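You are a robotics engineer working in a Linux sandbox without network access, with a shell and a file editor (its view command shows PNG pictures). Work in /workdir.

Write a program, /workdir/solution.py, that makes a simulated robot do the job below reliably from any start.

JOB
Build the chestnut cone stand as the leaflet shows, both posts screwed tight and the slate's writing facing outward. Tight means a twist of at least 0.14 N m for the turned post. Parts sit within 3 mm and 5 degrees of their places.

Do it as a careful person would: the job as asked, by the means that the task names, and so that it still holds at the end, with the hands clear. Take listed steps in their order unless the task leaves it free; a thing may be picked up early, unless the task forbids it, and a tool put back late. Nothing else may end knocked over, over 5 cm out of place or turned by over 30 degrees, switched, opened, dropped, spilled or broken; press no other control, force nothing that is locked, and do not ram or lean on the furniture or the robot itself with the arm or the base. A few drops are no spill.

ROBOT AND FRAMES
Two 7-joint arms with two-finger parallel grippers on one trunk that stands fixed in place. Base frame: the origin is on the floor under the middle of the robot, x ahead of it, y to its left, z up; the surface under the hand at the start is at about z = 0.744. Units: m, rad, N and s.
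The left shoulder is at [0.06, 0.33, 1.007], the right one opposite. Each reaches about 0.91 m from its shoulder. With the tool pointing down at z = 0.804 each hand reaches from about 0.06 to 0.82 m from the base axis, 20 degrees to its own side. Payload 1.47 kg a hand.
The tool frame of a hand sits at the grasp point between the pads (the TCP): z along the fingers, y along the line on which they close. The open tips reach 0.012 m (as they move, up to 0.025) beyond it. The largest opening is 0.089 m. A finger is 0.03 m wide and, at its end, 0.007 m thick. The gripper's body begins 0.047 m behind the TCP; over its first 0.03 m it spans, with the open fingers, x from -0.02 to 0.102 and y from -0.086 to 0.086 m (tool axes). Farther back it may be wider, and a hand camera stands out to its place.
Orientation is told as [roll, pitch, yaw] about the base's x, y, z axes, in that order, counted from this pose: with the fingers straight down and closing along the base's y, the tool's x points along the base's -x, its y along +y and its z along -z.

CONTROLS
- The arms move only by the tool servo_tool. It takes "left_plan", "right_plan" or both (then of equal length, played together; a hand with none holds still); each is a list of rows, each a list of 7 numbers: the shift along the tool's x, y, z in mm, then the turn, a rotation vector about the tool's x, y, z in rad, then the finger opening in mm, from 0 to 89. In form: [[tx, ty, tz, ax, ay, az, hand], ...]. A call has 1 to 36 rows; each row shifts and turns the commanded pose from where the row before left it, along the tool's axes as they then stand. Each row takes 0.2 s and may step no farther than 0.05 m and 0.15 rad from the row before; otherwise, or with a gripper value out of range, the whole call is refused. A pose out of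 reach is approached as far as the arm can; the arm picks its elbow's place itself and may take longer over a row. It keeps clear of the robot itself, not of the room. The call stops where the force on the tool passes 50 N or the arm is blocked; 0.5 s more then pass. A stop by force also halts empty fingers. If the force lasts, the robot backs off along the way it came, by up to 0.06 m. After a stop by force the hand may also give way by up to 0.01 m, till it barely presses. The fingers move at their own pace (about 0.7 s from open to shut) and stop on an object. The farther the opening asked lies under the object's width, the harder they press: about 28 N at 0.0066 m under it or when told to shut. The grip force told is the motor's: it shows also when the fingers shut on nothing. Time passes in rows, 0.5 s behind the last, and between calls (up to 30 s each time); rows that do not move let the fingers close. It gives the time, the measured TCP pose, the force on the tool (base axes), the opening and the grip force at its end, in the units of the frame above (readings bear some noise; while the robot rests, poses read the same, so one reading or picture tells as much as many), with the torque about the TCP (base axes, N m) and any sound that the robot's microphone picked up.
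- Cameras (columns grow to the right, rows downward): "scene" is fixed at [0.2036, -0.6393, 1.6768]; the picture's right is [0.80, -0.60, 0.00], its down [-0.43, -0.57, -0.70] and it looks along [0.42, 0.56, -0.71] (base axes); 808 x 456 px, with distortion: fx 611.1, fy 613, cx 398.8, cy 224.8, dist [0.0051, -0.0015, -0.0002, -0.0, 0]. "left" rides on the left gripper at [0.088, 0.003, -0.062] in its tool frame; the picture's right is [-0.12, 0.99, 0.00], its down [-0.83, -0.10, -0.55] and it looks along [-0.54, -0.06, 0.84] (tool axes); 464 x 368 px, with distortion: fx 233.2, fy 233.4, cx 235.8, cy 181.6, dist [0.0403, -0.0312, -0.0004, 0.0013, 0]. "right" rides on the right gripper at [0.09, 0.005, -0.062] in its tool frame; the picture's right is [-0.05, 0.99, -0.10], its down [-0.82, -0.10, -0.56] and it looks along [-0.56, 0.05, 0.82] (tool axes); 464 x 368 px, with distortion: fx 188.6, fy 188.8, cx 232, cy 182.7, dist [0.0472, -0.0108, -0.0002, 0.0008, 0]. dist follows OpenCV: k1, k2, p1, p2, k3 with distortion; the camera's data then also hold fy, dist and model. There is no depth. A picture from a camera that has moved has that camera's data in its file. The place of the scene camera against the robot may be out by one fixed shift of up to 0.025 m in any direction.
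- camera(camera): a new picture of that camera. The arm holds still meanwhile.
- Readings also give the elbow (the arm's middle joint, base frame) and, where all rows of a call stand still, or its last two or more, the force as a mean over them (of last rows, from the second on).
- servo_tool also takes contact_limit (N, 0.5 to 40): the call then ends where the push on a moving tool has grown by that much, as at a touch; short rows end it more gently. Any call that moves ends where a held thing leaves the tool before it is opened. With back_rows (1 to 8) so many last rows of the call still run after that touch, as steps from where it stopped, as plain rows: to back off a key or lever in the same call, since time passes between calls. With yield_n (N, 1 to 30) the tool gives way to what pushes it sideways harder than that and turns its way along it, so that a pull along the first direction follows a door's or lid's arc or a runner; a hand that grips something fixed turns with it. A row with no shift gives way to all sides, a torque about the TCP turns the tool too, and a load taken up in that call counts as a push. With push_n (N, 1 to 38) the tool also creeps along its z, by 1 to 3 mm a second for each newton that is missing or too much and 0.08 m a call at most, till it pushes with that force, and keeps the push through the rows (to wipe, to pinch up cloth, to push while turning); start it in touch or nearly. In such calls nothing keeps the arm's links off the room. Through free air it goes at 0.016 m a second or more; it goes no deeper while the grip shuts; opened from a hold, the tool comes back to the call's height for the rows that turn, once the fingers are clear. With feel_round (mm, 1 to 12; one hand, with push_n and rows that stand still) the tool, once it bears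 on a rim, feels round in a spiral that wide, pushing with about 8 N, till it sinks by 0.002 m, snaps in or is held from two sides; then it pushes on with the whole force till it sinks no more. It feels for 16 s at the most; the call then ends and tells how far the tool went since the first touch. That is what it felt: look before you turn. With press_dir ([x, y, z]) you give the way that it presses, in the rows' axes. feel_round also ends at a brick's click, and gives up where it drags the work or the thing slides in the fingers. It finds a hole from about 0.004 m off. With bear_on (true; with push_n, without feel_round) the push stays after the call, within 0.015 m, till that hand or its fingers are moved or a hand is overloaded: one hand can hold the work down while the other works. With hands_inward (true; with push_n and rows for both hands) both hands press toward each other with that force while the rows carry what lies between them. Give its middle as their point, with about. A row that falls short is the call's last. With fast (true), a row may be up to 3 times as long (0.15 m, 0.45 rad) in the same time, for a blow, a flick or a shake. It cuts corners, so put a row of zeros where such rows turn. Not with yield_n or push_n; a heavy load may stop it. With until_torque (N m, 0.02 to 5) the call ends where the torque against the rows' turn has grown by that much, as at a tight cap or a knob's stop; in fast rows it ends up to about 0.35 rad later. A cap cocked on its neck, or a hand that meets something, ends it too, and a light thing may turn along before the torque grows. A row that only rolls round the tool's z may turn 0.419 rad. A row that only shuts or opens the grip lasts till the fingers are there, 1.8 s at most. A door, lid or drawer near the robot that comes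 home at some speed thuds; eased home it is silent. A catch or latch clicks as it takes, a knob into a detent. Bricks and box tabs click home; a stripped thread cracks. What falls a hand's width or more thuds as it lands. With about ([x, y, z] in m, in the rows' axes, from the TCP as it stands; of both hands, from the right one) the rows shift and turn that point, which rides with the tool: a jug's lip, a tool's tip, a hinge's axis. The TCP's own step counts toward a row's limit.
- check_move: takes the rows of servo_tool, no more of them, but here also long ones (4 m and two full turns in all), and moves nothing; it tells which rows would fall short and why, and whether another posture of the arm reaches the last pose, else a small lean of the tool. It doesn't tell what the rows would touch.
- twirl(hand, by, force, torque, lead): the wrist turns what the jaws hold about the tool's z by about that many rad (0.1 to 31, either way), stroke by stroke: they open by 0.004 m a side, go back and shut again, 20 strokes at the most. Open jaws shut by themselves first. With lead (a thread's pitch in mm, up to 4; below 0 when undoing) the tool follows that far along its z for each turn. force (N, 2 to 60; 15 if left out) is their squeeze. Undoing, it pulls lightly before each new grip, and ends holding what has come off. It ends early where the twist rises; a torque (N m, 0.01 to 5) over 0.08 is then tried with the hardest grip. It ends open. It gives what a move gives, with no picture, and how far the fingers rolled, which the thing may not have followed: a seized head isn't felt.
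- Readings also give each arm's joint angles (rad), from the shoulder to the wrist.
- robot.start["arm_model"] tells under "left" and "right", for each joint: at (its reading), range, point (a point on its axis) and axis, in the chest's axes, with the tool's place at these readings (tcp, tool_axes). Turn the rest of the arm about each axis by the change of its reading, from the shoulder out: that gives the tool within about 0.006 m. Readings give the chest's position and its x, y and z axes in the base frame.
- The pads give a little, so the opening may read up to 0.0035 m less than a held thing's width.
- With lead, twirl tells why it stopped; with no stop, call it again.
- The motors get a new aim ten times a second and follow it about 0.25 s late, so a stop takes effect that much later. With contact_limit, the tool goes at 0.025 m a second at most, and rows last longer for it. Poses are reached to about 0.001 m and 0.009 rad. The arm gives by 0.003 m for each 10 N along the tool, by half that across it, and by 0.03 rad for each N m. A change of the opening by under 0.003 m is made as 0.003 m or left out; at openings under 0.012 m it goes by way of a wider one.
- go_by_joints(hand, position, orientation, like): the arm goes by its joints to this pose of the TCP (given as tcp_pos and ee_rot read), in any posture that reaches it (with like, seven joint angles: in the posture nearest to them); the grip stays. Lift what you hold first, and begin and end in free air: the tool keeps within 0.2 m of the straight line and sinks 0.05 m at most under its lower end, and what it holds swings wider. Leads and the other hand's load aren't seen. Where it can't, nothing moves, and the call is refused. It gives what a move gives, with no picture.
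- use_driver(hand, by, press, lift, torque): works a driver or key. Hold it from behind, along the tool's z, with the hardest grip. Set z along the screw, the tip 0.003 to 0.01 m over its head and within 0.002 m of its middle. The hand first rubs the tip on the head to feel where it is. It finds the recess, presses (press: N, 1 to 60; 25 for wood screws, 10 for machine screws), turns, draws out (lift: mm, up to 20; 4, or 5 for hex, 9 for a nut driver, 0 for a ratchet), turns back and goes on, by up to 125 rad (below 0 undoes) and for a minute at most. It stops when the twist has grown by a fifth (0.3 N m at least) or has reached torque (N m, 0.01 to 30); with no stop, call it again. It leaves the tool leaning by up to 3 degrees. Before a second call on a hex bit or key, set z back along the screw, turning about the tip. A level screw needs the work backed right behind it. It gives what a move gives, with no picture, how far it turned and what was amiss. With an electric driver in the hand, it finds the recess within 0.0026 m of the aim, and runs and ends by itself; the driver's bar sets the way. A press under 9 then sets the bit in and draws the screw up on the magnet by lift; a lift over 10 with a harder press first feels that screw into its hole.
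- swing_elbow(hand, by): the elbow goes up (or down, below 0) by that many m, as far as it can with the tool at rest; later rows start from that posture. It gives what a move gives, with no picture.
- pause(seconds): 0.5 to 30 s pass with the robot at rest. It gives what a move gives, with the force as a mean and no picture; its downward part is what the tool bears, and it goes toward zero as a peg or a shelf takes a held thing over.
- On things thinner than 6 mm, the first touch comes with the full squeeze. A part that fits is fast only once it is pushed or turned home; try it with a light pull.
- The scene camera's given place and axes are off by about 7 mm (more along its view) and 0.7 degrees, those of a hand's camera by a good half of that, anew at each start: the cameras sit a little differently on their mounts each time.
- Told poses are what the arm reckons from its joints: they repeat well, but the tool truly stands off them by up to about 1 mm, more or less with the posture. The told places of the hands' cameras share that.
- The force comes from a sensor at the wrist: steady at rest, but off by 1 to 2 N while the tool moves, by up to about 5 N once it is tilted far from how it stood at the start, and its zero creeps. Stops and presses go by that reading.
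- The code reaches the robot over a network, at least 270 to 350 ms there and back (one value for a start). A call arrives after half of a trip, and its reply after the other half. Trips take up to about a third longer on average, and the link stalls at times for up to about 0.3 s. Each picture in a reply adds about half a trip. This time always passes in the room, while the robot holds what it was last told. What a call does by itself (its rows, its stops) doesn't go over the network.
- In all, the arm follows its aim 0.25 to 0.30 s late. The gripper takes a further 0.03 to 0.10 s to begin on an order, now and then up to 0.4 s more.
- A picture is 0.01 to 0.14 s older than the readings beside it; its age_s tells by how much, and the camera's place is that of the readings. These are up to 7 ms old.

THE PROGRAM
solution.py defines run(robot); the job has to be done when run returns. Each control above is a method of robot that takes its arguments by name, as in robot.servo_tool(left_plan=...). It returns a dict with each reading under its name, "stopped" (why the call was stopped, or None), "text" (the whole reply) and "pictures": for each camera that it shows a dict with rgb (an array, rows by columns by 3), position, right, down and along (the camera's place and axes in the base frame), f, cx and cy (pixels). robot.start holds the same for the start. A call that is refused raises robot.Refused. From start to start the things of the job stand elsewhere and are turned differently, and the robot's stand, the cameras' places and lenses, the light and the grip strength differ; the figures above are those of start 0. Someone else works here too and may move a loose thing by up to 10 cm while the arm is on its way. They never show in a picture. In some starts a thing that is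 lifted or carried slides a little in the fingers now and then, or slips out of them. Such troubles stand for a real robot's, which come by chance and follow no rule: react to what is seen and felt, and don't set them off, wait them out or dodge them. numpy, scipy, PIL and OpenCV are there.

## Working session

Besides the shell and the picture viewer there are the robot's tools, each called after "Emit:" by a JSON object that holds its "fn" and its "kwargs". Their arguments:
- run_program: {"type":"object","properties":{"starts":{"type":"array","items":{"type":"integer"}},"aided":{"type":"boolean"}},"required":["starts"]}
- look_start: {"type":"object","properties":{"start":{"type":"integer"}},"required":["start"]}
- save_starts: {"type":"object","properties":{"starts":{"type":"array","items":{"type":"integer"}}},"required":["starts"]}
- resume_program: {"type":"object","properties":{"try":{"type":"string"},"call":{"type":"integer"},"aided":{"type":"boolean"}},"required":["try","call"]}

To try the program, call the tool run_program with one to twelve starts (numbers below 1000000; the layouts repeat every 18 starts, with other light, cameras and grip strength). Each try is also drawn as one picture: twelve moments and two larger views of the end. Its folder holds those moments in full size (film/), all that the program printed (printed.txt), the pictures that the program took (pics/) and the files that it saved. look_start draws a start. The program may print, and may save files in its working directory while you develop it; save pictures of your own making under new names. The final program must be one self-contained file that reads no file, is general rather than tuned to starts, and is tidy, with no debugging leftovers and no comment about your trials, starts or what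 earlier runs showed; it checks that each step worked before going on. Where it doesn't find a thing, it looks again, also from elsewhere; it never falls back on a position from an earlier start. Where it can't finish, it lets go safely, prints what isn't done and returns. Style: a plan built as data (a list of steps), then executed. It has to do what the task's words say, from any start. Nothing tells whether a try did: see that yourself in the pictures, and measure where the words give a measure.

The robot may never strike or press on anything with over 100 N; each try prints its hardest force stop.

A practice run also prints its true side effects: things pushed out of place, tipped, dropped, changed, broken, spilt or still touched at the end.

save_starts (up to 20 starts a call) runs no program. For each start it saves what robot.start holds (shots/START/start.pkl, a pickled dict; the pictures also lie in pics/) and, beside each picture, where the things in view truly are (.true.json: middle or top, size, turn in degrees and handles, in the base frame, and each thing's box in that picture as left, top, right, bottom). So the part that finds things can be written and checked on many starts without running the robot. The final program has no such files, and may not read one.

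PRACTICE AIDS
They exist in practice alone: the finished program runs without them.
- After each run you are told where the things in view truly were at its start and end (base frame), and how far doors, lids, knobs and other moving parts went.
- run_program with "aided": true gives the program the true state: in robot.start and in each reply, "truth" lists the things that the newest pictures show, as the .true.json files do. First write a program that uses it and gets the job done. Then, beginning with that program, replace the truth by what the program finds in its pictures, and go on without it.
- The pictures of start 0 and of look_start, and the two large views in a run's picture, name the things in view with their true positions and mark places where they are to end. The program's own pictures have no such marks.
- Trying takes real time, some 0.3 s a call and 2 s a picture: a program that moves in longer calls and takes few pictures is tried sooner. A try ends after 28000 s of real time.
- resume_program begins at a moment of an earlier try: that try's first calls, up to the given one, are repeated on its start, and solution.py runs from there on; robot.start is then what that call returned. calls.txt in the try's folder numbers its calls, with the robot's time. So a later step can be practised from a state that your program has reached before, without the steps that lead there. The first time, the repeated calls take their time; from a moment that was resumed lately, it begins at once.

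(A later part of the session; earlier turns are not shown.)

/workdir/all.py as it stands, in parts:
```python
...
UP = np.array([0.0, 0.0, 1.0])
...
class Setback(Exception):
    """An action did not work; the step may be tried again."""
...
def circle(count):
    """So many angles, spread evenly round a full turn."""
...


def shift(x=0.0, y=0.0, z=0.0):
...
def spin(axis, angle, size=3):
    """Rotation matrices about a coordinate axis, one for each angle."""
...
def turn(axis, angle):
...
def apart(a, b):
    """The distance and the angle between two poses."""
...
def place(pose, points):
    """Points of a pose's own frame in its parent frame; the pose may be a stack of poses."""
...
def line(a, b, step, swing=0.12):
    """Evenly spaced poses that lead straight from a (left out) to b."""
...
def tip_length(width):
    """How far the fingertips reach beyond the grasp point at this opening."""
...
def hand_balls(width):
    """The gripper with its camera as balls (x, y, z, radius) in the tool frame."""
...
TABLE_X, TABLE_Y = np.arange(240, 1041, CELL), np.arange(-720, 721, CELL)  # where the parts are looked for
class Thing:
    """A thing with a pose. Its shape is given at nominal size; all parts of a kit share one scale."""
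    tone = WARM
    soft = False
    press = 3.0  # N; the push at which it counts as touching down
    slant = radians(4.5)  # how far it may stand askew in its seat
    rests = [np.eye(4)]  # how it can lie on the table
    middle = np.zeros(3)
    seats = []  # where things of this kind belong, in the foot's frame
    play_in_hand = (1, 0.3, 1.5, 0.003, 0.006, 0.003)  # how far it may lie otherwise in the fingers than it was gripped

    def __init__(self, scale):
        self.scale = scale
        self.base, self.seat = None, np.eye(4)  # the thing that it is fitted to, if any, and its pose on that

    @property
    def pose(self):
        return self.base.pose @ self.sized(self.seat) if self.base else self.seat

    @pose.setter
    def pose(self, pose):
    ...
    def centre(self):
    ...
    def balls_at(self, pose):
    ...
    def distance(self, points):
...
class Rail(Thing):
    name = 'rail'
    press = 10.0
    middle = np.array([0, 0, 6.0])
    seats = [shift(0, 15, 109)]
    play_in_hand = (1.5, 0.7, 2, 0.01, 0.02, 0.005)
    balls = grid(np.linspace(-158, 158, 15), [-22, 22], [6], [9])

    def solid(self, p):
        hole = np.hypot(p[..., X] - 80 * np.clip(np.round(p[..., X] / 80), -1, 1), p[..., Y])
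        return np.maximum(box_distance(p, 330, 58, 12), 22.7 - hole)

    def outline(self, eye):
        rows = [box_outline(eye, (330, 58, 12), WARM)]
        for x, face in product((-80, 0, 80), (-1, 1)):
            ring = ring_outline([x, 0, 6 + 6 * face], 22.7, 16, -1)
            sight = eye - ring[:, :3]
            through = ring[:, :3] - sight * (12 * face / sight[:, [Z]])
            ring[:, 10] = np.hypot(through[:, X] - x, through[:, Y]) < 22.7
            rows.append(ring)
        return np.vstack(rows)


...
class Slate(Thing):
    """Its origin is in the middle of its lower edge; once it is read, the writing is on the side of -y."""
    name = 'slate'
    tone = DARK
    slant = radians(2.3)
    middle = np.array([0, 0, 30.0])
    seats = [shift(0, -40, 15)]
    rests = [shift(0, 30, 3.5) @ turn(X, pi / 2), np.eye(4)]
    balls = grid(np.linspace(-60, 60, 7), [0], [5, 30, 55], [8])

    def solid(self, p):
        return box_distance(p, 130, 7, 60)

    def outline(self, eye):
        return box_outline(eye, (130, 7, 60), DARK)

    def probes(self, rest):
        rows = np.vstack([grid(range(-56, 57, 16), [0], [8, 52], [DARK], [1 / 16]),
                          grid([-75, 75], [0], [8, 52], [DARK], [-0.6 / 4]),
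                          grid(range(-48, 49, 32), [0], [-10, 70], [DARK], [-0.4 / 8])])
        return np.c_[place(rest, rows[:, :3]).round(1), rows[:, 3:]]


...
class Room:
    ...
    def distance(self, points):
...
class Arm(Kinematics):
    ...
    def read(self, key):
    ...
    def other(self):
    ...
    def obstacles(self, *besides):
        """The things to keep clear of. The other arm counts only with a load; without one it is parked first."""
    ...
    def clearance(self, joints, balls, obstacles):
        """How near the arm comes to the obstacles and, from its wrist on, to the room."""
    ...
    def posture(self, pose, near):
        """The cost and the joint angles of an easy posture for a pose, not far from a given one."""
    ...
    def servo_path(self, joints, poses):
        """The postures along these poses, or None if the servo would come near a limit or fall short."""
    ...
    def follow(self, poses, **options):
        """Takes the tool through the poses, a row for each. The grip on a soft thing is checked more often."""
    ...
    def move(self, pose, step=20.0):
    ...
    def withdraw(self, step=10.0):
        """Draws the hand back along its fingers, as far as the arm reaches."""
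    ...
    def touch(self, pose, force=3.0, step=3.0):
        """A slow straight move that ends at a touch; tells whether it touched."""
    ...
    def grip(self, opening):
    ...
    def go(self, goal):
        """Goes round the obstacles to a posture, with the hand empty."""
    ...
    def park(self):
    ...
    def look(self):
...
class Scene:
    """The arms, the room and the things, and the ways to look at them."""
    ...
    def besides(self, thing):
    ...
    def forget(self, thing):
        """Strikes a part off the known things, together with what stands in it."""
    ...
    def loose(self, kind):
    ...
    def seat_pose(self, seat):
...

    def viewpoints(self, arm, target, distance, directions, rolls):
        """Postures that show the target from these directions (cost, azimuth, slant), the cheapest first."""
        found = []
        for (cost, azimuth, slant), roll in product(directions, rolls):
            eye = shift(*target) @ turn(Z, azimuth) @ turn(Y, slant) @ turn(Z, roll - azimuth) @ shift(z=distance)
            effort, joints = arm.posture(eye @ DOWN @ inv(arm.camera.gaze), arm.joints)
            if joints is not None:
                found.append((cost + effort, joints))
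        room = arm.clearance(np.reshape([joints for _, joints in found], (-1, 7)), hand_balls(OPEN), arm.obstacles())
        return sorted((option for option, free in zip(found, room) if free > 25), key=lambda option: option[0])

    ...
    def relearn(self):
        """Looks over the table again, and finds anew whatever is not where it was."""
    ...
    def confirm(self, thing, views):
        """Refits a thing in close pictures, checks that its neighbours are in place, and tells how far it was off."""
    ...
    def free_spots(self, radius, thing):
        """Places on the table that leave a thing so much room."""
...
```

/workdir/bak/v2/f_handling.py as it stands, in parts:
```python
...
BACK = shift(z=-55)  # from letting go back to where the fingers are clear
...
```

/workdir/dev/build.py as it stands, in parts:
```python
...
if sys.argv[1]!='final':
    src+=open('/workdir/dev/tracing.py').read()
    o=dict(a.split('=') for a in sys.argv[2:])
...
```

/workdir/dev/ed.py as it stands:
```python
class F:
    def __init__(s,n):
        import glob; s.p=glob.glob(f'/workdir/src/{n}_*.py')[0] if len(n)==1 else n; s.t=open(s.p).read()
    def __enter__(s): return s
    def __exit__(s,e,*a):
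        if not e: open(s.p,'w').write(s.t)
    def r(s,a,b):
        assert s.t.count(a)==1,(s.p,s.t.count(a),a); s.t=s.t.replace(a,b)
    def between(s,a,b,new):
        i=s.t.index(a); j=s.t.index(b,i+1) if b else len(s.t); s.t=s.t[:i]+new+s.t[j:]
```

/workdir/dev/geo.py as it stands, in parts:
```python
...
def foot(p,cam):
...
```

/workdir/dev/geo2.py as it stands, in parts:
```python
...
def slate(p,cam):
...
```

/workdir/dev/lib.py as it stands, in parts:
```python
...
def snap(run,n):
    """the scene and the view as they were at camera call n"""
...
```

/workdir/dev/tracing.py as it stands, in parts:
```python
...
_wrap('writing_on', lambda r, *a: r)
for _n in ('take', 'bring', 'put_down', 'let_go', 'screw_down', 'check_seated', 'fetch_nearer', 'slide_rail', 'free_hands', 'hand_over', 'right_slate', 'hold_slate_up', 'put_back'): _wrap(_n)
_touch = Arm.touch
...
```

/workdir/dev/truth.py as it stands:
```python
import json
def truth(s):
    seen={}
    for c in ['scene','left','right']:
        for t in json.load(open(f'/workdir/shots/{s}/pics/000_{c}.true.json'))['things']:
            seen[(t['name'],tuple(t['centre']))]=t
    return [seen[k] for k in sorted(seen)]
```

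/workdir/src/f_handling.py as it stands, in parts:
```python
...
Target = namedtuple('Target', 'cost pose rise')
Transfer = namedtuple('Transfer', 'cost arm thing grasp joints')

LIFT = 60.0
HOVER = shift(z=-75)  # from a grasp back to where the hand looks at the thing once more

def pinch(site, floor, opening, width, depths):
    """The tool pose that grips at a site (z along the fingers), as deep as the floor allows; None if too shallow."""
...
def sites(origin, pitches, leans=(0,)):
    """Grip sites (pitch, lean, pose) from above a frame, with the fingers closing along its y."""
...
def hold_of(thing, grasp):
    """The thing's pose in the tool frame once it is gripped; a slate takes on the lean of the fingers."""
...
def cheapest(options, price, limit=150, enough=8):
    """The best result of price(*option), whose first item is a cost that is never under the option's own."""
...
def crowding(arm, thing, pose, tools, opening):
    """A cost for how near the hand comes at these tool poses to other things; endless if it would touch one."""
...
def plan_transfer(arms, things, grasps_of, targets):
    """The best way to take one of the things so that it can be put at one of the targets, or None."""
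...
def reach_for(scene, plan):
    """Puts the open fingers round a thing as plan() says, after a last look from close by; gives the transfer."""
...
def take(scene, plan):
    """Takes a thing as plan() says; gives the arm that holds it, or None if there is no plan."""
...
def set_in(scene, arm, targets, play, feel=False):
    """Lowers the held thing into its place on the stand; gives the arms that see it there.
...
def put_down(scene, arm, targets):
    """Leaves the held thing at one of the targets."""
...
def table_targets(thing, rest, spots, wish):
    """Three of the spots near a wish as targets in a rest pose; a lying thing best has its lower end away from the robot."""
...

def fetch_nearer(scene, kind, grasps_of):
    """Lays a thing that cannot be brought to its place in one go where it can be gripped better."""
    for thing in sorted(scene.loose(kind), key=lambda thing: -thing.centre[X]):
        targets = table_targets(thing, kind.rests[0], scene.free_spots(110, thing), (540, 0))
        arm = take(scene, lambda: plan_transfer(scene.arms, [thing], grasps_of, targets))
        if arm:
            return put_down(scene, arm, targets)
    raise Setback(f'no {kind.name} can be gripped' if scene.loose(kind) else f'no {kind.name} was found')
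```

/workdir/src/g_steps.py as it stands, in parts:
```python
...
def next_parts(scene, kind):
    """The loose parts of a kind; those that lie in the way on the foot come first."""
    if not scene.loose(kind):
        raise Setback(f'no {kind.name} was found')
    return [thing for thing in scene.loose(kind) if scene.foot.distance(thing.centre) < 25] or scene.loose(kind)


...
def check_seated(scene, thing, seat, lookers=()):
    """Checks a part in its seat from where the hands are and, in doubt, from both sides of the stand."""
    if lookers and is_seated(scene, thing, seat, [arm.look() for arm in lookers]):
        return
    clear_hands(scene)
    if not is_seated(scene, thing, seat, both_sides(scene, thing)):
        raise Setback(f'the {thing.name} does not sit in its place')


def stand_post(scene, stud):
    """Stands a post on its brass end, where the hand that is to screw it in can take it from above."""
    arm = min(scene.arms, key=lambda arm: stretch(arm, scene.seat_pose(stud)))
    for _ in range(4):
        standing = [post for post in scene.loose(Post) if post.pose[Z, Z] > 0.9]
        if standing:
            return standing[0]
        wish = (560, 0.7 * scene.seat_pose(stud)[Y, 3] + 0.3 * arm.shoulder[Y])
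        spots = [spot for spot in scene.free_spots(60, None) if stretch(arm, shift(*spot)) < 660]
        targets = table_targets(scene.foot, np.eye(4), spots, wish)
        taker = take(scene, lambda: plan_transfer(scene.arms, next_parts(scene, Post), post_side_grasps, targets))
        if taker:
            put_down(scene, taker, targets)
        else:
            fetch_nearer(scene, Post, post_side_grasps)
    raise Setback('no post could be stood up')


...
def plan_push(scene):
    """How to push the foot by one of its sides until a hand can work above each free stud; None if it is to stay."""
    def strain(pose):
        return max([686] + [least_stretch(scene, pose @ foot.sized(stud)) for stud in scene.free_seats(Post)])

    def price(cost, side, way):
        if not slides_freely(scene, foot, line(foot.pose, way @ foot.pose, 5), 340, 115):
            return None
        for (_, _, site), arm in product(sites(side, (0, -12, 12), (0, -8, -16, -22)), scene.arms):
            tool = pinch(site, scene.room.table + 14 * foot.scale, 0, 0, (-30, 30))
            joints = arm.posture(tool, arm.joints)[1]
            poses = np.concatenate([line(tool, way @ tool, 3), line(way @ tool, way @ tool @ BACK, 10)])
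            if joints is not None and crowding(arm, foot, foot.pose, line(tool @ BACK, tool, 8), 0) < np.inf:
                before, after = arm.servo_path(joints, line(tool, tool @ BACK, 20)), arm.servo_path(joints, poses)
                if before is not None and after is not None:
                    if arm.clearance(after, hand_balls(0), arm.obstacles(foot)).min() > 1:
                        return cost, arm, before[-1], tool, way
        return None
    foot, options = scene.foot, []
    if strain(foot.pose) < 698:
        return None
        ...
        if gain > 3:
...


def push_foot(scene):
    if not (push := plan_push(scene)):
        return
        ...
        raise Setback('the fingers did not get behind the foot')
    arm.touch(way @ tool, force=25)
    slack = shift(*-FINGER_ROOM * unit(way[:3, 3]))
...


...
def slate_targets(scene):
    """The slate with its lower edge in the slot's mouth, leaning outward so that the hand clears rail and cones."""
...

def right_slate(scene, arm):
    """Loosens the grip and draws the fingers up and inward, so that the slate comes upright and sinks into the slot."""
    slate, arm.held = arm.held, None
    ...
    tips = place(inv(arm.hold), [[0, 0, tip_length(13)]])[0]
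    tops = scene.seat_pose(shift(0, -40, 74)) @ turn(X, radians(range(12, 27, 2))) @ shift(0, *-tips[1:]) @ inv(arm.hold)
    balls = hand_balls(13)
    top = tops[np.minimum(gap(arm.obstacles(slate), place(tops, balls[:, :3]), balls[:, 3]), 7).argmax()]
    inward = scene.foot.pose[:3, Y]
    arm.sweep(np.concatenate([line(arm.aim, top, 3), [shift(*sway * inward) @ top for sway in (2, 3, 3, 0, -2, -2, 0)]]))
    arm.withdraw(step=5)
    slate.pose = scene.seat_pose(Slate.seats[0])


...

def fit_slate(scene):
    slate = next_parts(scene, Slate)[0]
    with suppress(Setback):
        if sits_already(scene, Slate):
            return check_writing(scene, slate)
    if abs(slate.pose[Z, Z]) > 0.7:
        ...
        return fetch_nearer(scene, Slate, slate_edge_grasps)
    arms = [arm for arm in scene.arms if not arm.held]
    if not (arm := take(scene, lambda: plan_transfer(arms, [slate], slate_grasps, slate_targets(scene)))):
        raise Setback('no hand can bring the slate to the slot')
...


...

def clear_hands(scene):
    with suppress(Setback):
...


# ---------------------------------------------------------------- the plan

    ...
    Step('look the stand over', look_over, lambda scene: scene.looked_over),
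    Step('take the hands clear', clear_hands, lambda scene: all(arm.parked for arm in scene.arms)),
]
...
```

```bash
cd /workdir/dev; cat > /tmp/e1.py <<'E'
from ed import F
with F('b') as f:
    f.r('''    play_in_hand = (1, 0.3, 1.5, 0.003, 0.006, 0.003)  # how far it may lie otherwise in the fingers than it was gripped
''','''    play_in_hand = (1, 0.3, 1.5, 0.003, 0.006, 0.003)  # how far it may lie otherwise in the fingers than it was gripped
    play_in_seat = (1.5, 1.5, 3, 0.03, 0.03, 0)  # how far it may end up off its seat
''')
    f.r('''    play_in_hand = (1.5, 0.7, 2, 0.01, 0.02, 0.005)
''','''    play_in_hand = (1.5, 0.7, 2, 0.01, 0.02, 0.005)
    play_in_seat = (1.5, 1.5, 3, 0.03, 0.03, 0.03)
''')
    f.r('''    seats = [shift(0, -40, 15)]
''','''    seats = [shift(0, -40, 15)]
    play_in_seat = (2.5, 0.7, 2.5, 0.15, 0.04, 0.01)
''')
with F('f') as f:
    f.between('def fetch_nearer(', '''f'no {kind.name} was found')''', '''@@@''')
s=open('/workdir/src/f_handling.py').read()
s=s[:s.index('@@@')]+'''# ---------------------------------------------------------------- shifting what cannot be gripped

def plan_stroke(scene, thing, tools, way, cost):
    """The stroke from the first of these tool poses that lets a hand go this way with shut fingers, or None."""
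    for tool, arm in product(tools, scene.arms):
        joints = arm.posture(tool, arm.joints)[1]
        if joints is not None and crowding(arm, thing, thing.pose, line(tool @ BACK, tool, 8), 0) < np.inf:
            poses = np.concatenate([line(tool, way @ tool, 3), line(way @ tool, way @ tool @ BACK, 10)])
            before, after = arm.servo_path(joints, line(tool, tool @ BACK, 20)), arm.servo_path(joints, poses)
            if before is not None and after is not None:
                if arm.clearance(after, hand_balls(0), arm.obstacles(thing)).min() > 1:
                    return Stroke(cost, arm, before[-1], tool, way)
    return None


def begin_stroke(scene, thing, stroke):
    """Brings the shut fingers to where a stroke begins, after a last look from close by."""
    _, arm, joints, tool, _ = stroke
    arm.other.park()
    arm.grip(0)
    arm.go(joints)
    if scene.confirm(thing, [arm.look()]) > 4 or arm.touch(tool, force=5) and apart(arm.pose, tool)[0] > 4:
        raise Setback(f'the fingers did not get to the {thing.name}')


def plan_drag(scene, thing):
    """The stroke over a lying thing's top that takes it farthest from its neighbours, or None."""
    def room(move):
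        centres = thing.balls_at(shift(*move) @ thing.pose)[0]
        edge = centres[:, X] - np.interp(centres[:, Y], TABLE_Y, scene.room.front)
        others = [other.distance(centres) for other in scene.besides(thing)]
        return np.min([edge, scene.room.distance(centres + 50 * UP), *others], 0)

    def price(cost, move):
        start = shift(*-0.2 * (move @ top[:3, X]) * top[:3, X]) @ top  # a round thing rolls along under the fingertips
        tilts = sorted(sites(start, (0, -12, 12, -24, 24), range(-30, 31, 10)), key=lambda site: np.hypot(*site[:2]))
        return plan_stroke(scene, thing, [pinch(site, top[Z, 3] + 4, 0, 0, (-30, 30)) for *_, site in tilts], shift(*move), cost)
    column = thing.centre + np.outer(np.arange(0, 99, 0.5), UP)
    top = shift(*column[(thing.distance(column) > 0).argmax()]) @ turn(Z, np.arctan2(thing.pose[X, Z], -thing.pose[Y, Z]))
    moves = [move for move in 45 * spin(Z, circle(16))[:, :, X]
             if min(room(share * move).min() for share in (0.3, 0.6, 1)) > min(room(0 * move).min() - 1, 30)]
    return cheapest([(move[X] / 15 - np.sqrt(50 * np.maximum(room(move), 0)).mean(), move) for move in moves], price)


def drag(scene, thing, stroke):
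    """Presses lightly on a thing with the fingertips, draws it over the table, and looks where it has got to."""
    arm = stroke.arm
    begin_stroke(scene, thing, stroke)
    arm.touch(shift(z=-10) @ arm.aim, force=2, step=1)
    arm.follow(line(arm.aim, stroke.way @ arm.aim, 2), push_n=5.0, press_dir=(-arm.aim[Z, :3]).tolist())
    arm.aim = arm.pose
    arm.withdraw()
    clear_hands(scene)
    scene.forget(thing)
    scene.relearn()


def make_handy(scene, kind, grasps_of):
    """Moves a part that cannot be brought to its place in one go to where it can be gripped better."""
    things = sorted(scene.loose(kind), key=lambda thing: -thing.centre[X])
    for thing in things:
        targets = table_targets(thing, kind.rests[0], scene.free_spots(110, thing), (540, 0))
        if arm := take(scene, lambda: plan_transfer(scene.arms, [thing], grasps_of, targets)):
            return put_down(scene, arm, targets)
    for thing in things:
        if stroke := plan_drag(scene, thing):
            return drag(scene, thing, stroke)
    raise Setback(f'no {kind.name} can be gripped')
'''
s=s.replace("""Transfer = namedtuple('Transfer', 'cost arm thing grasp joints')
""","""Transfer = namedtuple('Transfer', 'cost arm thing grasp joints')
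# tool: where the shut fingers begin; way: the shift that they make
Stroke = namedtuple('Stroke', 'cost arm joints tool way')
""").replace('clear_hands(scene)','scene.clear_hands()')
open('/workdir/src/f_handling.py','w').write(s)
with F('e') as f:
    f.r('''    def viewpoints(self''','''    def clear_hands(self):
        with suppress(Setback):
            self.arms[0].park()
        for arm in self.arms[::-1]:
            arm.park()

    def viewpoints(self''')
s=open('/workdir/src/g_steps.py').read()
a=s.index('def clear_hands'); b=s.index('# ---------------------------------------------------------------- the plan')
s=s[:a]+s[b:]
s=s.replace('clear_hands(scene)','scene.clear_hands()').replace("clear', clear_hands,","clear', Scene.clear_hands,").replace('fetch_nearer','make_handy')
a=s.index('        for (_, _, site), arm in product(sites(side'); b=s.index('    foot, options = scene.foot, []')
s=s[:a]+'''        tools = [pinch(site, scene.room.table + 14 * foot.scale, 0, 0, (-30, 30))
                 for *_, site in sites(side, (0, -12, 12), (0, -8, -16, -22))]
        return plan_stroke(scene, foot, tools, way, cost)
'''+s[b:]
a=s.index('    if not (push := plan_push(scene)):'); b=s.index('    arm.touch(way @ tool, force=25)')
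s=s[:a]+'''    if not (stroke := plan_push(scene)):
        return
    _, arm, _, tool, way = stroke
    begin_stroke(scene, scene.foot, stroke)
'''+s[b:]
s=s.replace('shift(0, -40, 74)','shift(0, -38, 70)')
a=s.index('    inward = scene.foot.pose[:3, Y]\n    arm.sweep'); b=s.index('    slate.pose = scene.seat_pose(Slate.seats[0])')
s=s[:a]+'''    arm.move(top, step=3)
    arm.grip(10)
    arm.move(shift(z=8) @ top, step=1)
    arm.withdraw()
'''+s[b:]
a=s.index('    arms = [arm for arm in scene.arms if not arm.held]\n    if not (arm := take'); b=s.index('    right_slate(scene, arm)\n    check_seated')
s=s[:a]+'''    distance, lean = apart(scene.seat_pose(Slate.seats[0]), slate.pose)
    if distance < 3 and 0.11 < lean < 0.3 and (transfer := reach_for(scene, plan)):
        arm = transfer.arm
        arm.held, arm.hold = slate, hold_of(slate, transfer.grasp)
    elif arm := take(scene, plan):
        set_in(scene, arm, slate_targets(scene), play=1.2)
    else:
        raise Setback('no hand can bring the slate to the slot')
'''+s[b:]
s=s.replace('''def fit_slate(scene):
''','''def fit_slate(scene):
    """Brings the slate to the slot, unless it leans in there already, and sets it upright."""
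    def plan():
        return plan_transfer([arm for arm in scene.arms if not arm.held], [slate], slate_grasps, slate_targets(scene))
''')
open('/workdir/src/g_steps.py','w').write(s)
s=open('tracing.py').read().replace("'fetch_nearer'","'make_handy', 'drag'"); open('tracing.py','w').write(s)
E
PYTHONPATH=. python3 /tmp/e1.py; grep -n "fetch_nearer\|clear_hands" *.py ../src/*.py | cut -c1-120; cd ..; for s in 4 11 14 15 16 17; do echo $s $(cd runs/022_start$s; ls state*.pkl | tail -6); done; python3 dev/build.py dev resume=runs/022_start15/state301.pkl
```

```text
e31.py:220:    clear_hands(scene)
mock.py:72:    clear_hands(sc); t0=time.time(); f0=sc.foot.pose; ok=True
t6.py:5:    m=Mock(n); m.w={}; sc=Scene(m); build(sc,n); clear_hands(sc); im=topview(sc,.28); cv2.putText(im,str(n),(5,2
t7.py:3:n=10; m=Mock(n); m.w={}; sc=Scene(m); build(sc,n); clear_hands(sc); sc.foot.pose=shift(-58,10)@sc.foot.pose
x1.py:3:    sc = Scene(robot); clear_hands(sc); a = sc.arms[0]; w = 60.0
../src/e_scene.py:42:    def clear_hands(self):
../src/f_handling.py:434:    scene.clear_hands()
../src/g_steps.py:57:    scene.clear_hands()
../src/g_steps.py:382:    scene.clear_hands()
../src/g_steps.py:410:    Step('take the hands clear', Scene.clear_hands, lambda scene: all(arm.parked for arm in scene.
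../src/g_steps.py:435:    scene.clear_hands()
4 state307.pkl state331.pkl state350.pkl state362.pkl state375.pkl state388.pkl
11 state357.pkl state377.pkl state399.pkl state412.pkl state424.pkl state436.pkl
14 state269.pkl state290.pkl state305.pkl state318.pkl state330.pkl state342.pkl
15 state262.pkl state280.pkl state301.pkl state314.pkl state326.pkl state338.pkl
16 state384.pkl state405.pkl state427.pkl state440.pkl state453.pkl state466.pkl
17 state396.pkl state417.pkl state485.pkl state547.pkl state611.pkl state624.pkl
resume at call 301
2333 lines
```

```bash
cd /workdir/dev; export OMP_NUM_THREADS=1; sed -i 's/clear_hands(sc)/sc.clear_hands()/' mock.py; cat > /tmp/e2.py <<'E'
from ed import F
with F('g') as f:
    f.r("(1.5, 1.5, 3, 0.03, 0.03, 0 if isinstance(thing, (Post, Cone)) else 0.03))","thing.play_in_seat, goal)")
E
PYTHONPATH=. python3 /tmp/e2.py; cat > t32.py <<'E'
from lib import *
for s in (4,11,14,15,16,17):
    run=f'022_start{s}'; ns=sorted(int(f[-7:-4]) for f in glob.glob(f'/workdir/runs/{run}/s[0-9]*.pkz')); sc,v=snap(run,ns[-1])
    t=sc.loose(Slate)[0]; t0=time.time(); st=plan_drag(sc,t); F=inv(sc.foot.pose)
    print(s,'%.1fs'%(time.time()-t0),st and (st.arm.name,round(st.cost,1),F[:3,:3]@st.way[:3,3],'tool z',(F@st.tool)[:3,2],'x',(F@st.tool)[:3,0],'tips',place(st.tool,[[0,0,tip_length(0)]])[0]-t.centre))
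E
python3 t32.py; cd ..;  python3 dev/build.py dev resume=runs/022_start15/state301.pkl
```

```text
4 0.1s ('left', np.float64(-52.2), array([ 39.82, -20.95,   0.  ]), 'tool z', array([ 0.,  0., -1.]), 'x', array([-1.  ,  0.06,  0.  ]), 'tips', array([ 7.68, -2.94,  8.  ]))
11 0.1s ('left', np.float64(-56.4), array([  3.03, -44.9 ,   0.  ]), 'tool z', array([ 0.,  0., -1.]), 'x', array([ 0.99, -0.1 ,  0.  ]), 'tips', array([0.25, 1.49, 8.  ]))
14 0.1s ('right', np.float64(-56.9), array([-42.07, -15.97,   0.  ]), 'tool z', array([ 0.,  0., -1.]), 'x', array([ 0.29, -0.96,  0.  ]), 'tips', array([0.04, 0.61, 8.  ]))
15 0.1s ('left', np.float64(-54.8), array([ -4.89, -44.73,   0.  ]), 'tool z', array([ 0.,  0., -1.]), 'x', array([1.  , 0.01, 0.  ]), 'tips', array([ 0.87, -0.68,  7.5 ]))
16 0.1s ('left', np.float64(-52.1), array([ 20.63, -39.99,   0.  ]), 'tool z', array([ 0.,  0., -1.]), 'x', array([-1.,  0.,  0.]), 'tips', array([ 3.68, -1.91,  8.  ]))
17 0.1s ('left', np.float64(-40.0), array([ -5.95, -44.6 ,   0.  ]), 'tool z', array([ 0.  ,  0.34, -0.94]), 'x', array([-1.  ,  0.01,  0.  ]), 'tips', array([-2.31,  0.41,  9.21]))
resume at call 301
2333 lines
```

Emit:
{"fn": "resume_program", "kwargs": {"try": "022_start15", "call": 301, "aided": true}}

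```text
start 15: the program ran to its end; ended at 1085 s after 98 calls; force stops 0; side effects: none; picture: runs/027_start15/film.png
truly, at the start (base frame, m): marble foot middle [0.613, -0.022, 0.755], turned -39.0 degrees; holed rail middle [0.833, -0.051, 0.745], turned 98.0 degrees; paper cone middle [0.695, 0.202, 0.754], turned 90.0 degrees; paper cone middle [0.717, 0.272, 0.754], turned 103.0 degrees; paper cone middle [0.707, 0.385, 0.754], turned 79.0 degrees; price slate middle [0.848, -0.361, 0.774], turned 93.0 degrees; turned post middle [0.656, -0.287, 0.751], turned 165.0 degrees; turned post middle [0.475, -0.296, 0.751], turned 51.0 degrees
truly, at the end (base frame, m): marble foot middle [0.598, -0.042, 0.755], turned -39.0 degrees; holed rail middle [0.607, -0.031, 0.852], turned 141.0 degrees; paper cone middle [0.667, -0.08, 0.834], turned -9.0 degrees; paper cone middle [0.547, 0.019, 0.834], turned -39.0 degrees; paper cone middle [0.608, -0.032, 0.834], turned -24.0 degrees; price slate middle [0.574, -0.073, 0.783], turned -39.0 degrees; turned post middle [0.717, -0.119, 0.814], turned 132.0 degrees; turned post middle [0.497, 0.058, 0.814], turned -133.0 degrees
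The stand is built.
```

```bash
cd /workdir; bash dev/lg.sh 027_start15 301 400 | grep -v "^ [a-z]" | head -70;  python3 dev/build.py dev resume=runs/022_start4/state350.pkl
```

```text
 301 STEP 8 stand the slate in the slot, its writing outward
 301 > hold_slate_up
 301 < hold_slate_up 
 301 > make_handy
 301 > drag
 304 l 1 -> [363.5 612.7 1140.2] w0.0 g22.0 F[0.2 -0.2 -0.7] 
 309 fit slate@[544.3 -110.5 743.2] rpy[90. 0. 141.7] [309] share 0.89/45 moved [-0.1 0.5 0. ] 0.3° err [0.33 1.5 0.16]
 310 l 19c5 -> [545.1 -112.5 775.5] w0.0 g21.8 F[-0.3 0.4 -0.2] 
 310 short of [-0.2 -0.8 0.3]
 311 l 11c2 -> [545.1 -112.2 770.4] w0.0 g21.9 F[-0.1 0.1 -0.5] @9 TOUCH
 311 short of [-0.2 -0.5 5.2]
 312 l 23{'push_n': 5.0, 'press_dir': [1.0842021724855044e-19, 0.0019999986666669337, 0.9999980000006667]} -> [517.3 -142.9 770.3] w0.0 g20.5 F[1.6 1.9 5. ] 
 313 l 6 -> [514.1 -143.5 821.4] w0.0 g22.0 F[-0.3 -0.1 -0.5] 
 317 > Scene.relearn
 319 l 1 -> [425.3 285.7 1060.2] w88.7 g0.0 F[0. -0.2 -0.5] 
 329 < Scene.relearn scale 0.974 table 739.8
 329 < drag 
 329 < make_handy 
 329 STEP 8 stand the slate in the slot, its writing outward
 329 > hold_slate_up
 331 l 1 -> [363.6 613.3 1140. ] w74.7 g0.1 F[0.3 -0.2 -0.4] 
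 336 fit slate@[516.9 -143.8 743.2] rpy[90. -0. -47.1] [336] share 0.95/37 moved [0.5 -0.4 0. ] 0.0° err [0.92 0.17 0.16]
 337 l 2 -> [489.4 -113. 817.1] w74.7 g0.0 F[-0.1 -0.1 -0.6] 
 338 l 14c5 -> [488.9 -113.1 762.9] w74.7 g0.2 F[0. -0.1 -0.6] 
 338 short of [-0.2 0.8 0.8]
 339 l 1 -> [489. -113.1 763.2] w58.3 g27.1 F[0.3 -0.5 -0.2] 
 340 l 8 -> [489.1 -113.3 822.9] w58.3 g26.7 F[0. -0.2 -1.8] 
 341 l 36 -> [430.4 -138.3 911.5] w58.3 g27.2 F[-0.1 -0.1 -1.8] 
 342 l 36 -> [378.8 -158.4 874.3] w58.3 g26.3 F[0. -0.1 -1.8] 
 342 > writing_on
 345 fit slate@[419.4 -179.6 874.3] rpy[0.1 0. 0.1] [345] share 0.95/35 moved [-0.9 -1.2 0. ] 0.1° err [0.4 -0.61 -0.74]
 345 < writing_on 0
 345 > writing_on
 349 fit slate@[419.4 -178.9 874.3] rpy[0.1 0. 0.5] [349] share 0.90/49 moved [0. 0.7 0. ] 0.4° err [-0.56 0.08 -0.74]
 349 < writing_on 1
 349 < hold_slate_up 
 351 r 1 -> [364.6 -612.3 1139.1] w29.5 g0.1 F[0.7 0.8 0.5] 
 353 fit slate@[418.9 -179.8 874.3] rpy[0.1 0. 0.1] [353] share 0.80/42 moved [-0.5 -0.9 0. ] 0.4° err [-1.09 -0.78 -0.74]
 354 r 2 -> [457.7 -180.2 957.8] w29.5 g0.0 F[0.3 0.2 0.8] 
 355 r 14c5 -> [458.2 -180.3 902.4] w29.5 g0.1 F[0.3 0.3 0.1] 
 355 short of [0.3 -0.6 -0.1]
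 356 r 1 -> [458.5 -180.2 902.8] w6.8 g26.6 F[0.4 0.6 0.3] 
 356 > let_go
 357 l 1 -> [378.6 -159. 874.7] w66.0 g0.1 F[0.2 0. -0.2] 
 358 l 6 -> [378.8 -104.1 874.5] w66.0 g0.1 F[-0.2 0. 0. ] 
 359 r 8 -> [457.5 -180. 963.2] w6.8 g26.7 F[0.2 0.6 -1.3] 
 363 r 36 -> [583.6 -124.2 853.7] w6.8 g26.8 F[-0.3 -0.2 -0.6] 
 364 r 1 -> [583.1 -123.5 849.9] w6.8 g27.4 F[0.1 0. -0.3] 
 367 l 1 -> [650.3 36.5 951.8] w88.7 g0.0 F[0. -0.4 -0.8] 
 369 fit slate@[558.6 -91.6 822.7] rpy[21. -0.1 -38.5] [368, 369] share 0.85/24 moved [-0.1 0.3 -0.6] 0.0° err [-0.37 0.41 -1.28]
 369 < check_hold hold [-39.84 0.03 58.34 -3.14 -0. 0. ] err [-0.37 0.41 -1.28]
 370 r 2 -> [583.8 -123.2 847.5] w6.8 g26.1 F[0.2 -0.1 -0.4] 
 371 r 11c3.0 -> [592.2 -112. 810.3] w6.8 g26.5 F[-0.7 -0.1 0.3] @11 TOUCH
 371 short of [-1.1 0.2 1. ]
 371 > right_slate
 372 r 1 -> [593.6 -112.1 810.3] w13.3 g0.0 F[0.2 0.1 0.7] 
 373 r 10 -> [604. -101.7 832.2] w13.3 g0.1 F[0.6 0. 0.7] 
 374 r 1 -> [603.8 -101.3 832.4] w9.9 g0.0 F[0.5 0.1 0.6] 
 375 r 8 -> [603.7 -101.5 840.5] w9.9 g0.0 F[-0.1 0.6 0.8] 
 376 r 6 -> [595.1 -111.6 894.1] w9.9 g0.1 F[0.5 0. 0.7] 
 376 < right_slate 
 376 > check_seated
 382 r 1 -> [532.7 -65.5 927.9] w88.7 g0.1 F[-0.3 0.3 0.3] 
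 387 fit slate@[574.2 -72.5 782.8] rpy[-0.2 0.2 -38.7] [383, 387] share 0.83/61 moved [0.4 0.2 -0.8] 0.3° err [0.24 0.51 -0.22]
 387 SEATED slate True err [-0.21 0.33 0.58]
 387 > writing_on
 389 < writing_on 1
 389 STEP 9 look the stand over
 397 STEP 10 take the hands clear
 399 END cpu 14
resume at call 350
2333 lines
```

Emit:
{"fn": "resume_program", "kwargs": {"try": "022_start4", "call": 350, "aided": true}}

```text
start 4: the program ran to its end; ended at 1195 s after 92 calls; force stops 0; side effects: none; picture: runs/028_start4/film.png
truly, at the start (base frame, m): marble foot middle [0.594, 0.032, 0.747], turned 163.0 degrees; holed rail middle [0.824, -0.154, 0.737], turned 71.0 degrees; paper cone middle [0.686, -0.468, 0.746], turned -17.0 degrees; paper cone middle [0.715, 0.228, 0.746], turned 87.0 degrees; paper cone middle [0.715, 0.293, 0.746], turned 93.0 degrees; price slate middle [0.716, 0.142, 0.766], turned 166.0 degrees; turned post middle [0.615, -0.178, 0.743], turned 131.0 degrees; turned post middle [0.702, -0.118, 0.743], turned 9.0 degrees; slate holder middle [0.716, 0.142, 0.739], turned -14.0 degrees
truly, at the end (base frame, m): marble foot middle [0.537, 0.05, 0.747], turned 163.0 degrees; holed rail middle [0.533, 0.036, 0.842], turned 163.0 degrees; paper cone middle [0.607, 0.013, 0.824], turned -152.0 degrees; paper cone middle [0.46, 0.058, 0.824], turned -17.0 degrees; paper cone middle [0.533, 0.035, 0.824], turned -17.0 degrees; price slate middle [0.549, 0.086, 0.774], turned 163.0 degrees; turned post middle [0.402, 0.077, 0.804], turned 133.0 degrees; turned post middle [0.664, -0.004, 0.804], turned 109.0 degrees
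The stand is built.
```

```bash
cd /workdir; grep "slate holder@" runs/028_start4/log.txt | tail -1; python3 dev/build.py dev resume=runs/022_start17/state485.pkl
```

```text
          slate holder@[713.6 147.1 739.2] rpy[  0.    0.  -18.6] 
resume at call 485
2333 lines
```

Emit:
{"fn": "resume_program", "kwargs": {"try": "022_start17", "call": 485, "aided": true}}

```text
start 17: the program ran to its end; ended at 1304 s after 25 calls; force stops 0; side effects: none; picture: runs/029_start17/film.png
truly, at the start (base frame, m): marble foot middle [0.582, -0.099, 0.761], turned -128.0 degrees; holed rail middle [0.847, -0.148, 0.751], turned -110.0 degrees; paper cone middle [0.707, 0.152, 0.76], turned 99.0 degrees; paper cone middle [0.706, 0.223, 0.76], turned 102.0 degrees; paper cone middle [0.725, 0.337, 0.76], turned 89.0 degrees; price slate middle [0.865, -0.399, 0.78], turned 64.0 degrees; turned post middle [0.715, -0.384, 0.757], turned 100.0 degrees; turned post middle [0.489, -0.353, 0.757], turned 132.0 degrees
truly, at the end (base frame, m): marble foot middle [0.572, -0.093, 0.761], turned -129.0 degrees; holed rail middle [0.583, -0.103, 0.858], turned 51.0 degrees; paper cone middle [0.582, -0.102, 0.839], turned 97.0 degrees; paper cone middle [0.533, -0.164, 0.839], turned -45.0 degrees; paper cone middle [0.632, -0.041, 0.839], turned 6.0 degrees; price slate middle [0.542, -0.069, 0.789], turned -129.0 degrees; turned post middle [0.495, -0.212, 0.82], turned 72.0 degrees; turned post middle [0.672, 0.007, 0.82], turned -38.0 degrees
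The stand is built.
```

```bash
cd /workdir; bash dev/lg.sh 029_start17 485 600 | grep -v "^ [a-z]" | head -32; python3 dev/build.py dev resume=runs/022_start17/state624.pkl
```

```text
 485 STEP 8 stand the slate in the slot, its writing outward
 485 > check_seated
 495 fit slate@[541.8 -70. 788.5] rpy[0.5 0.1 -128.8] [491, 495] share 0.81/46 moved [-0.7 -0.1 -1.4] 0.5° err [-0.17 -1.02 -0.52]
 495 SEATED slate True err [0.48 -0.88 0.88]
 495 > writing_on
 497 fit foot@[572. -92.7 769.5] rpy[0. 0. -128.9] [497] share 0.96/66 moved [-0.6 1.5 0. ] 0.0° err [0.04 0.32 0.78]
 497 < writing_on 1
 497 STEP 9 look the stand over
 508 STEP 10 take the hands clear
 510 END cpu 3
resume at call 624
2333 lines
```

Emit:
{"fn": "resume_program", "kwargs": {"try": "022_start17", "call": 624, "aided": true}}

```text
start 17: the program ran to its end; ended at 1796 s after 134 calls; force stops 0; side effects: none; picture: runs/030_start17/film.png
truly, at the start (base frame, m): marble foot middle [0.582, -0.099, 0.761], turned -128.0 degrees; holed rail middle [0.847, -0.148, 0.751], turned -110.0 degrees; paper cone middle [0.707, 0.152, 0.76], turned 99.0 degrees; paper cone middle [0.706, 0.223, 0.76], turned 102.0 degrees; paper cone middle [0.725, 0.337, 0.76], turned 89.0 degrees; price slate middle [0.865, -0.399, 0.78], turned 64.0 degrees; turned post middle [0.715, -0.384, 0.757], turned 100.0 degrees; turned post middle [0.489, -0.353, 0.757], turned 132.0 degrees
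truly, at the end (base frame, m): marble foot middle [0.55, -0.077, 0.761], turned -128.0 degrees; holed rail middle [0.561, -0.086, 0.858], turned 52.0 degrees; paper cone middle [0.562, -0.087, 0.839], turned 88.0 degrees; paper cone middle [0.514, -0.146, 0.839], turned -63.0 degrees; paper cone middle [0.61, -0.025, 0.839], turned -1.0 degrees; price slate middle [0.495, -0.027, 0.763], turned -128.0 degrees; turned post middle [0.475, -0.198, 0.82], turned 73.0 degrees; turned post middle [0.648, 0.025, 0.82], turned -37.0 degrees
stand the slate in the slot, its writing outward: the fingers did not get to the slate
stand the slate in the slot, its writing outward: the fingers did not get to the slate
stand the slate in the slot, its writing outward: the fingers did not get to the slate
stand the slate in the slot, its writing outward: the fingers did not get to the slate
stand the slate in the slot, its writing outward: the fingers did not get to the slate
Not done: stand the slate in the slot, its writing outward; look the stand over
```

```bash
cd /workdir; bash dev/lg.sh 030_start17 624 720 all | grep -v "^ [cpr]\|fit [cpr]\|fit foot" | head -70
```

```text
 624 STEP 8 stand the slate in the slot, its writing outward
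 624 > hold_slate_up
 624 < hold_slate_up 
 624 > make_handy
 624 > drag
 627 l 1 -> [363.7 613. 1140. ] w0.0 g22.0 F[-0.2 -0.1 1. ] 
 632 fit slate@[517.4 -46. 772.9] rpy[90. 0. -128.9] [632] share 0.95/42 moved [0.4 -0.7 0. ] 0.9° err [-0.63 -1.01 -0.07]
 633 l 19c5 -> [508.2 -39.1 805.2] w0.0 g22.5 F[-0.3 -0.2 1.4] 
 633 short of [0.2 0.6 -0. ]
 634 l 11c2 -> [508.3 -38.9 800.9] w0.0 g22.1 F[-0.3 -0.1 1.5] @7 TOUCH
 634 short of [0.3 0.8 5.7]
 635 l 23{'push_n': 5.0, 'press_dir': [-0.0, -0.3466525451080711, 0.9379936103034479]} -> [476.6 -8. 784.1] w0.0 g21.5 F[-0.3 -0.1 1.3] 
 636 l 6 -> [461.4 4.1 835.8] w0.0 g21.9 F[-0.2 -0.1 1.2] 
 638 > Scene.relearn
 640 l 1 -> [431.4 287. 1064.7] w88.8 g0.0 F[-0.4 -0.1 1.3] 
 650 fit slate@[503.6 -31.7 749.7] rpy[90. 0. -127.7] [641, 644, 647, 650] share 0.71/80 moved [3.6 0.3 0. ] 8.3° err [3.55 -3.71 -14.33]
 650 fit slate@[503.5 -31.7 749.7] rpy[90. 0. 52.3] [641, 644, 647, 650] share 0.71/80 moved [3.5 0.3 0. ] 8.3° err [3.54 -3.72 -14.33]
 650 fit slate@[278.9 153.6 749.7] rpy[90. 0. 173.9] [641, 644, 647, 650] share 0.32/85 moved [-13.1 -18.4 0. ] 21.9° err [-221.11 181.57 -14.33]
 650 fit slate@[278.3 -152.6 775.3] rpy[0. 0. 19.3] [641, 644, 647, 650] share 0.12/47 moved [-13.7 3.4 0. ] 11.3° err [-221.7 -124.64 11.35]
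 650 fit slate@[278.3 -152.6 775.3] rpy[0. 0. -160.7] [641, 644, 647, 650] share 0.12/47 moved [-13.7 3.4 0. ] 11.3° err [-221.7 -124.64 11.35]
 650 fit slate@[277.6 158.8 775.3] rpy[0. 0. -10.3] [641, 644, 647, 650] share 0.23/62 moved [-18.4 -5.2 0. ] 1.7° err [-222.42 186.81 11.35]
 650 fit slate@[500.9 -35.4 772.9] rpy[90. 0. 52.6] [641, 644, 647, 650] share 0.33/121 moved [-3.1 4.6 0. ] 3.4° err [0.92 -7.42 8.93]
 650 fit slate@[500.9 -35.4 772.9] rpy[90. 0. -127.4] [641, 644, 647, 650] share 0.33/121 moved [-3.1 4.6 0. ] 3.4° err [0.91 -7.4 8.93]
 650 fit slate@[303.8 176.6 772.9] rpy[90. 0. 175.] [641, 644, 647, 650] share 0.15/69 moved [3.8 -3.4 0. ] 11.0° err [-196.19 204.62 8.93]
 650 fit slate@[296.2 -157.6 798.6] rpy[0. 0. 22.] [641, 644, 647, 650] share 0.18/49 moved [-7.8 6.4 0. ] 2.0° err [-203.77 -129.57 34.6 ]
 650 fit slate@[296.3 -157.7 798.6] rpy[0. 0. -158.2] [641, 644, 647, 650] share 0.18/48 moved [-7.7 6.3 0. ] 2.2° err [-203.73 -129.73 34.6 ]
 650 fit slate@[295.5 168.9 798.6] rpy[0. 0. 173.5] [641, 644, 647, 650] share 0.17/56 moved [-8.5 -3.1 0. ] 5.5° err [-204.51 196.88 34.6 ]
 650 fit slate@[518.6 -57.2 787.9] rpy[0.2 -0. -127.8] [641, 644, 647, 650] share 0.61/49 moved [-0.5 -3.5 -2. ] 0.3° err [18.62 -29.15 23.92]
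 650 fit slate@[501.8 -31.2 765.3] rpy[118.6 0.8 -127.9] [641, 644, 647, 650] share 0.59/120 moved [1.8 0.8 15.6] 29.7° err [1.75 -3.21 1.28]
 650 fit slate@[501.8 -31.2 765.3] rpy[61.4 -0.8 52.1] [641, 644, 647, 650] share 0.59/120 moved [1.8 0.8 15.6] 29.7° err [1.75 -3.22 1.29]
 650 fit slate@[290.8 164.5 726.8] rpy[73.3 24.3 154.5] [641, 644, 647, 650] share 0.31/125 moved [-1.2 -7.5 -22.9] 29.8° err [-209.19 192.46 -37.19]
 650 fit slate@[287.1 -163.3 780.5] rpy[-1.3 21.9 14.7] [641, 644, 647, 650] share 0.27/61 moved [-4.9 -7.3 5.1] 23.0° err [-212.88 -135.33 16.5 ]
 650 fit slate@[287.1 -163.3 780.5] rpy[1.3 -21.9 -165.3] [641, 644, 647, 650] share 0.27/61 moved [-4.9 -7.3 5.1] 23.0° err [-212.88 -135.33 16.5 ]
 650 fit slate@[292. 164.5 790.7] rpy[6.8 13. -20.6] [641, 644, 647, 650] share 0.24/66 moved [-4. 0.5 15.4] 17.4° err [-208. 192.51 26.71]
 650 fit slate@[501.8 -31.3 765.6] rpy[61.5 -0.5 52.3] [641, 644, 647, 650] share 0.60/119 moved [-2.2 8.7 -7.4] 28.8° err [1.77 -3.25 1.57]
 650 fit slate@[501.8 -31.3 765.6] rpy[118.5 0.5 -127.7] [641, 644, 647, 650] share 0.60/119 moved [-2.2 8.7 -7.4] 28.8° err [1.77 -3.25 1.56]
 650 fit slate@[281.1 164.5 745.7] rpy[82.4 6.4 171. ] [641, 644, 647, 650] share 0.35/81 moved [-18.9 -15.5 -27.2] 12.4° err [-218.89 192.53 -18.32]
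 650 fit slate@[293.3 -146.5 769.3] rpy[15.6 12.1 38.7] [641, 644, 647, 650] share 0.38/75 moved [-10.7 17.5 -29.3] 23.6° err [-206.73 -118.51 5.32]
 650 fit slate@[293.3 -146.5 769.3] rpy[-15.7 -12.1 -141.3] [641, 644, 647, 650] share 0.38/75 moved [-10.7 17.5 -29.3] 23.6° err [-206.74 -118.5 5.29]
 650 fit slate@[295. 170.7 797.2] rpy[0.5 -19.2 157.7] [641, 644, 647, 650] share 0.33/65 moved [-9. -1.3 -1.4] 21.7° err [-205.02 198.68 33.17]
 654 fit slate@[503.4 -31.5 749.7] rpy[90. 0. 52.4] [641, 644, 647, 650, 652, 654] share 0.78/139 moved [-0.6 4.5 0. ] 3.6° err [3.4 -3.47 -14.33]
 654 fit slate@[503.4 -31.5 749.7] rpy[90. 0. -127.6] [641, 644, 647, 650, 652, 654] share 0.77/139 moved [-0.6 4.5 0. ] 3.6° err [3.4 -3.46 -14.33]
 654 fit slate@[285.8 173.6 749.7] rpy[90. 0. 161.] [641, 644, 647, 650, 652, 654] share 0.15/136 moved [-2.2 -2.4 0. ] 1.0° err [-214.15 201.56 -14.33]
 654 fit slate@[279.1 169.3 775.3] rpy[0. 0. -11.] [641, 644, 647, 650, 652, 654] share 0.17/117 moved [-16.9 5.3 0. ] 1.0° err [-220.86 197.28 11.35]
 654 fit slate@[279.1 169.3 775.3] rpy[0. 0. 169.] [641, 644, 647, 650, 652, 654] share 0.17/117 moved [-16.9 5.3 0. ] 1.0° err [-220.86 197.28 11.35]
 654 fit slate@[516. -44. 775.3] rpy[0. 0. 52.5] [641, 644, 647, 650, 652, 654] share 0.28/105 moved [0. 0. 0.] 4.5° err [16.04 -15.97 11.35]
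 654 fit slate@[502.9 -32.5 772.9] rpy[90. 0. -127.6] [641, 644, 647, 650, 652, 654] share 0.31/229 moved [-1.1 3.5 0. ] 0.4° err [2.89 -4.5 8.93]
 654 fit slate@[502.9 -32.5 772.9] rpy[90. 0. 52.4] [641, 644, 647, 650, 652, 654] share 0.32/229 moved [-1.1 3.5 0. ] 0.4° err [2.89 -4.5 8.93]
 654 fit slate@[287.7 174.3 772.9] rpy[90. 0. 4.] [641, 644, 647, 650, 652, 654] share 0.12/116 moved [-16.3 -5.7 0. ] 4.0° err [-212.34 202.33 8.93]
 654 fit slate@[292.5 172.9 798.6] rpy[0. 0. 165.3] [641, 644, 647, 650, 652, 654] share 0.09/98 moved [-3.5 0.9 0. ] 6.7° err [-207.51 200.87 34.6 ]
 654 fit slate@[292.5 172.9 798.6] rpy[0. 0. -14.7] [641, 644, 647, 650, 652, 654] share 0.10/98 moved [-3.5 0.9 0. ] 6.7° err [-207.51 200.87 34.6 ]
 654 fit slate@[510. -40.5 798.6] rpy[0. 0. 46.] [641, 644, 647, 650, 652, 654] share 0.26/215 moved [6. -4.5 0. ] 6.0° err [9.99 -12.52 34.6 ]
 654 fit slate@[517. -56.3 758.8] rpy[-2.5 -12.4 -127.3] [641, 644, 647, 650, 652, 654] share 0.37/79 moved [-2.2 -2.7 -31. ] 12.6° err [16.98 -28.3 -5.16]
 654 fit slate@[503.4 -32.1 764.2] rpy[68.8 -0.5 52.2] [641, 644, 647, 650, 652, 654] share 0.58/218 moved [-0.6 3.9 14.5] 21.6° err [3.35 -4.12 0.15]
 654 fit slate@[503.4 -32.1 764.2] rpy[111.2 0.5 -127.8] [641, 644, 647, 650, 652, 654] share 0.58/218 moved [-0.6 3.9 14.5] 21.6° err [3.35 -4.12 0.15]
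 654 fit slate@[292.3 174.5 734.2] rpy[69.1 18.6 149.9] [641, 644, 647, 650, 652, 654] share 0.25/155 moved [4.3 -1.5 -15.5] 28.4° err [-207.72 202.47 -29.81]
 654 fit slate@[273.8 155.2 763.9] rpy[5.8 -8.5 -14.3] [641, 644, 647, 650, 652, 654] share 0.31/116 moved [-22.2 -8.8 -11.5] 10.5° err [-226.15 183.17 -0.14]
 654 fit slate@[273.8 155.2 763.9] rpy[-5.8 8.5 165.7] [641, 644, 647, 650, 652, 654] share 0.31/116 moved [-22.2 -8.8 -11.5] 10.4° err [-226.16 183.16 -0.14]
 654 fit slate@[517.4 -51.8 743.2] rpy[7.6 0.4 52.2] [641, 644, 647, 650, 652, 654] share 0.74/78 moved [1.4 -7.8 -32.1] 8.7° err [17.4 -23.8 -20.76]
 654 fit slate@[503.4 -32.1 764.3] rpy[111.1 0.4 -127.7] [641, 644, 647, 650, 652, 654] share 0.60/219 moved [-0.6 3.9 -8.6] 21.1° err [3.45 -4.11 0.31]
 654 fit slate@[503.4 -32.1 764.3] rpy[68.9 -0.4 52.3] [641, 644, 647, 650, 652, 654] share 0.60/219 moved [-0.6 3.9 -8.6] 21.1° err [3.45 -4.11 0.31]
 654 fit slate@[281.7 173.4 766. ] rpy[91.9 13.8 -1.4] [641, 644, 647, 650, 652, 654] share 0.22/123 moved [-22.3 -6.6 -6.9] 14.0° err [-218.28 201.42 2.04]
 654 fit slate@[293.1 168.4 795.1] rpy[-4.3 -20.3 160.2] [641, 644, 647, 650, 652, 654] share 0.24/106 moved [-2.9 -3.6 -3.5] 24.2° err [-206.87 196.36 31.13]
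 654 fit slate@[293.2 168.3 795.3] rpy[4.4 20.4 -19.9] [641, 644, 647, 650, 652, 654] share 0.24/105 moved [-2.8 -3.7 -3.3] 24.4° err [-206.79 196.32 31.26]
 654 fit slate@[509.4 -42.3 797.1] rpy[-10.4 -2.2 43.6] [641, 644, 647, 650, 652, 654] share 0.26/174 moved [5.4 -6.3 -1.5] 11.2° err [9.45 -14.26 33.09]
 654 < Scene.relearn scale 0.969 table 746.3
 foot@[549.8 -77.3 769.5] rpy[0. 0. -127.7] err [-0.21 -0.33 0.78]
 slate holder@[860.6 -397.2 754. ] rpy[0. 0. -115.5] 
 slate@[503.4 -31.5 749.7] rpy[90. 0. 52.4] err [3.4 -3.47 -14.33]
 654 < drag 
```

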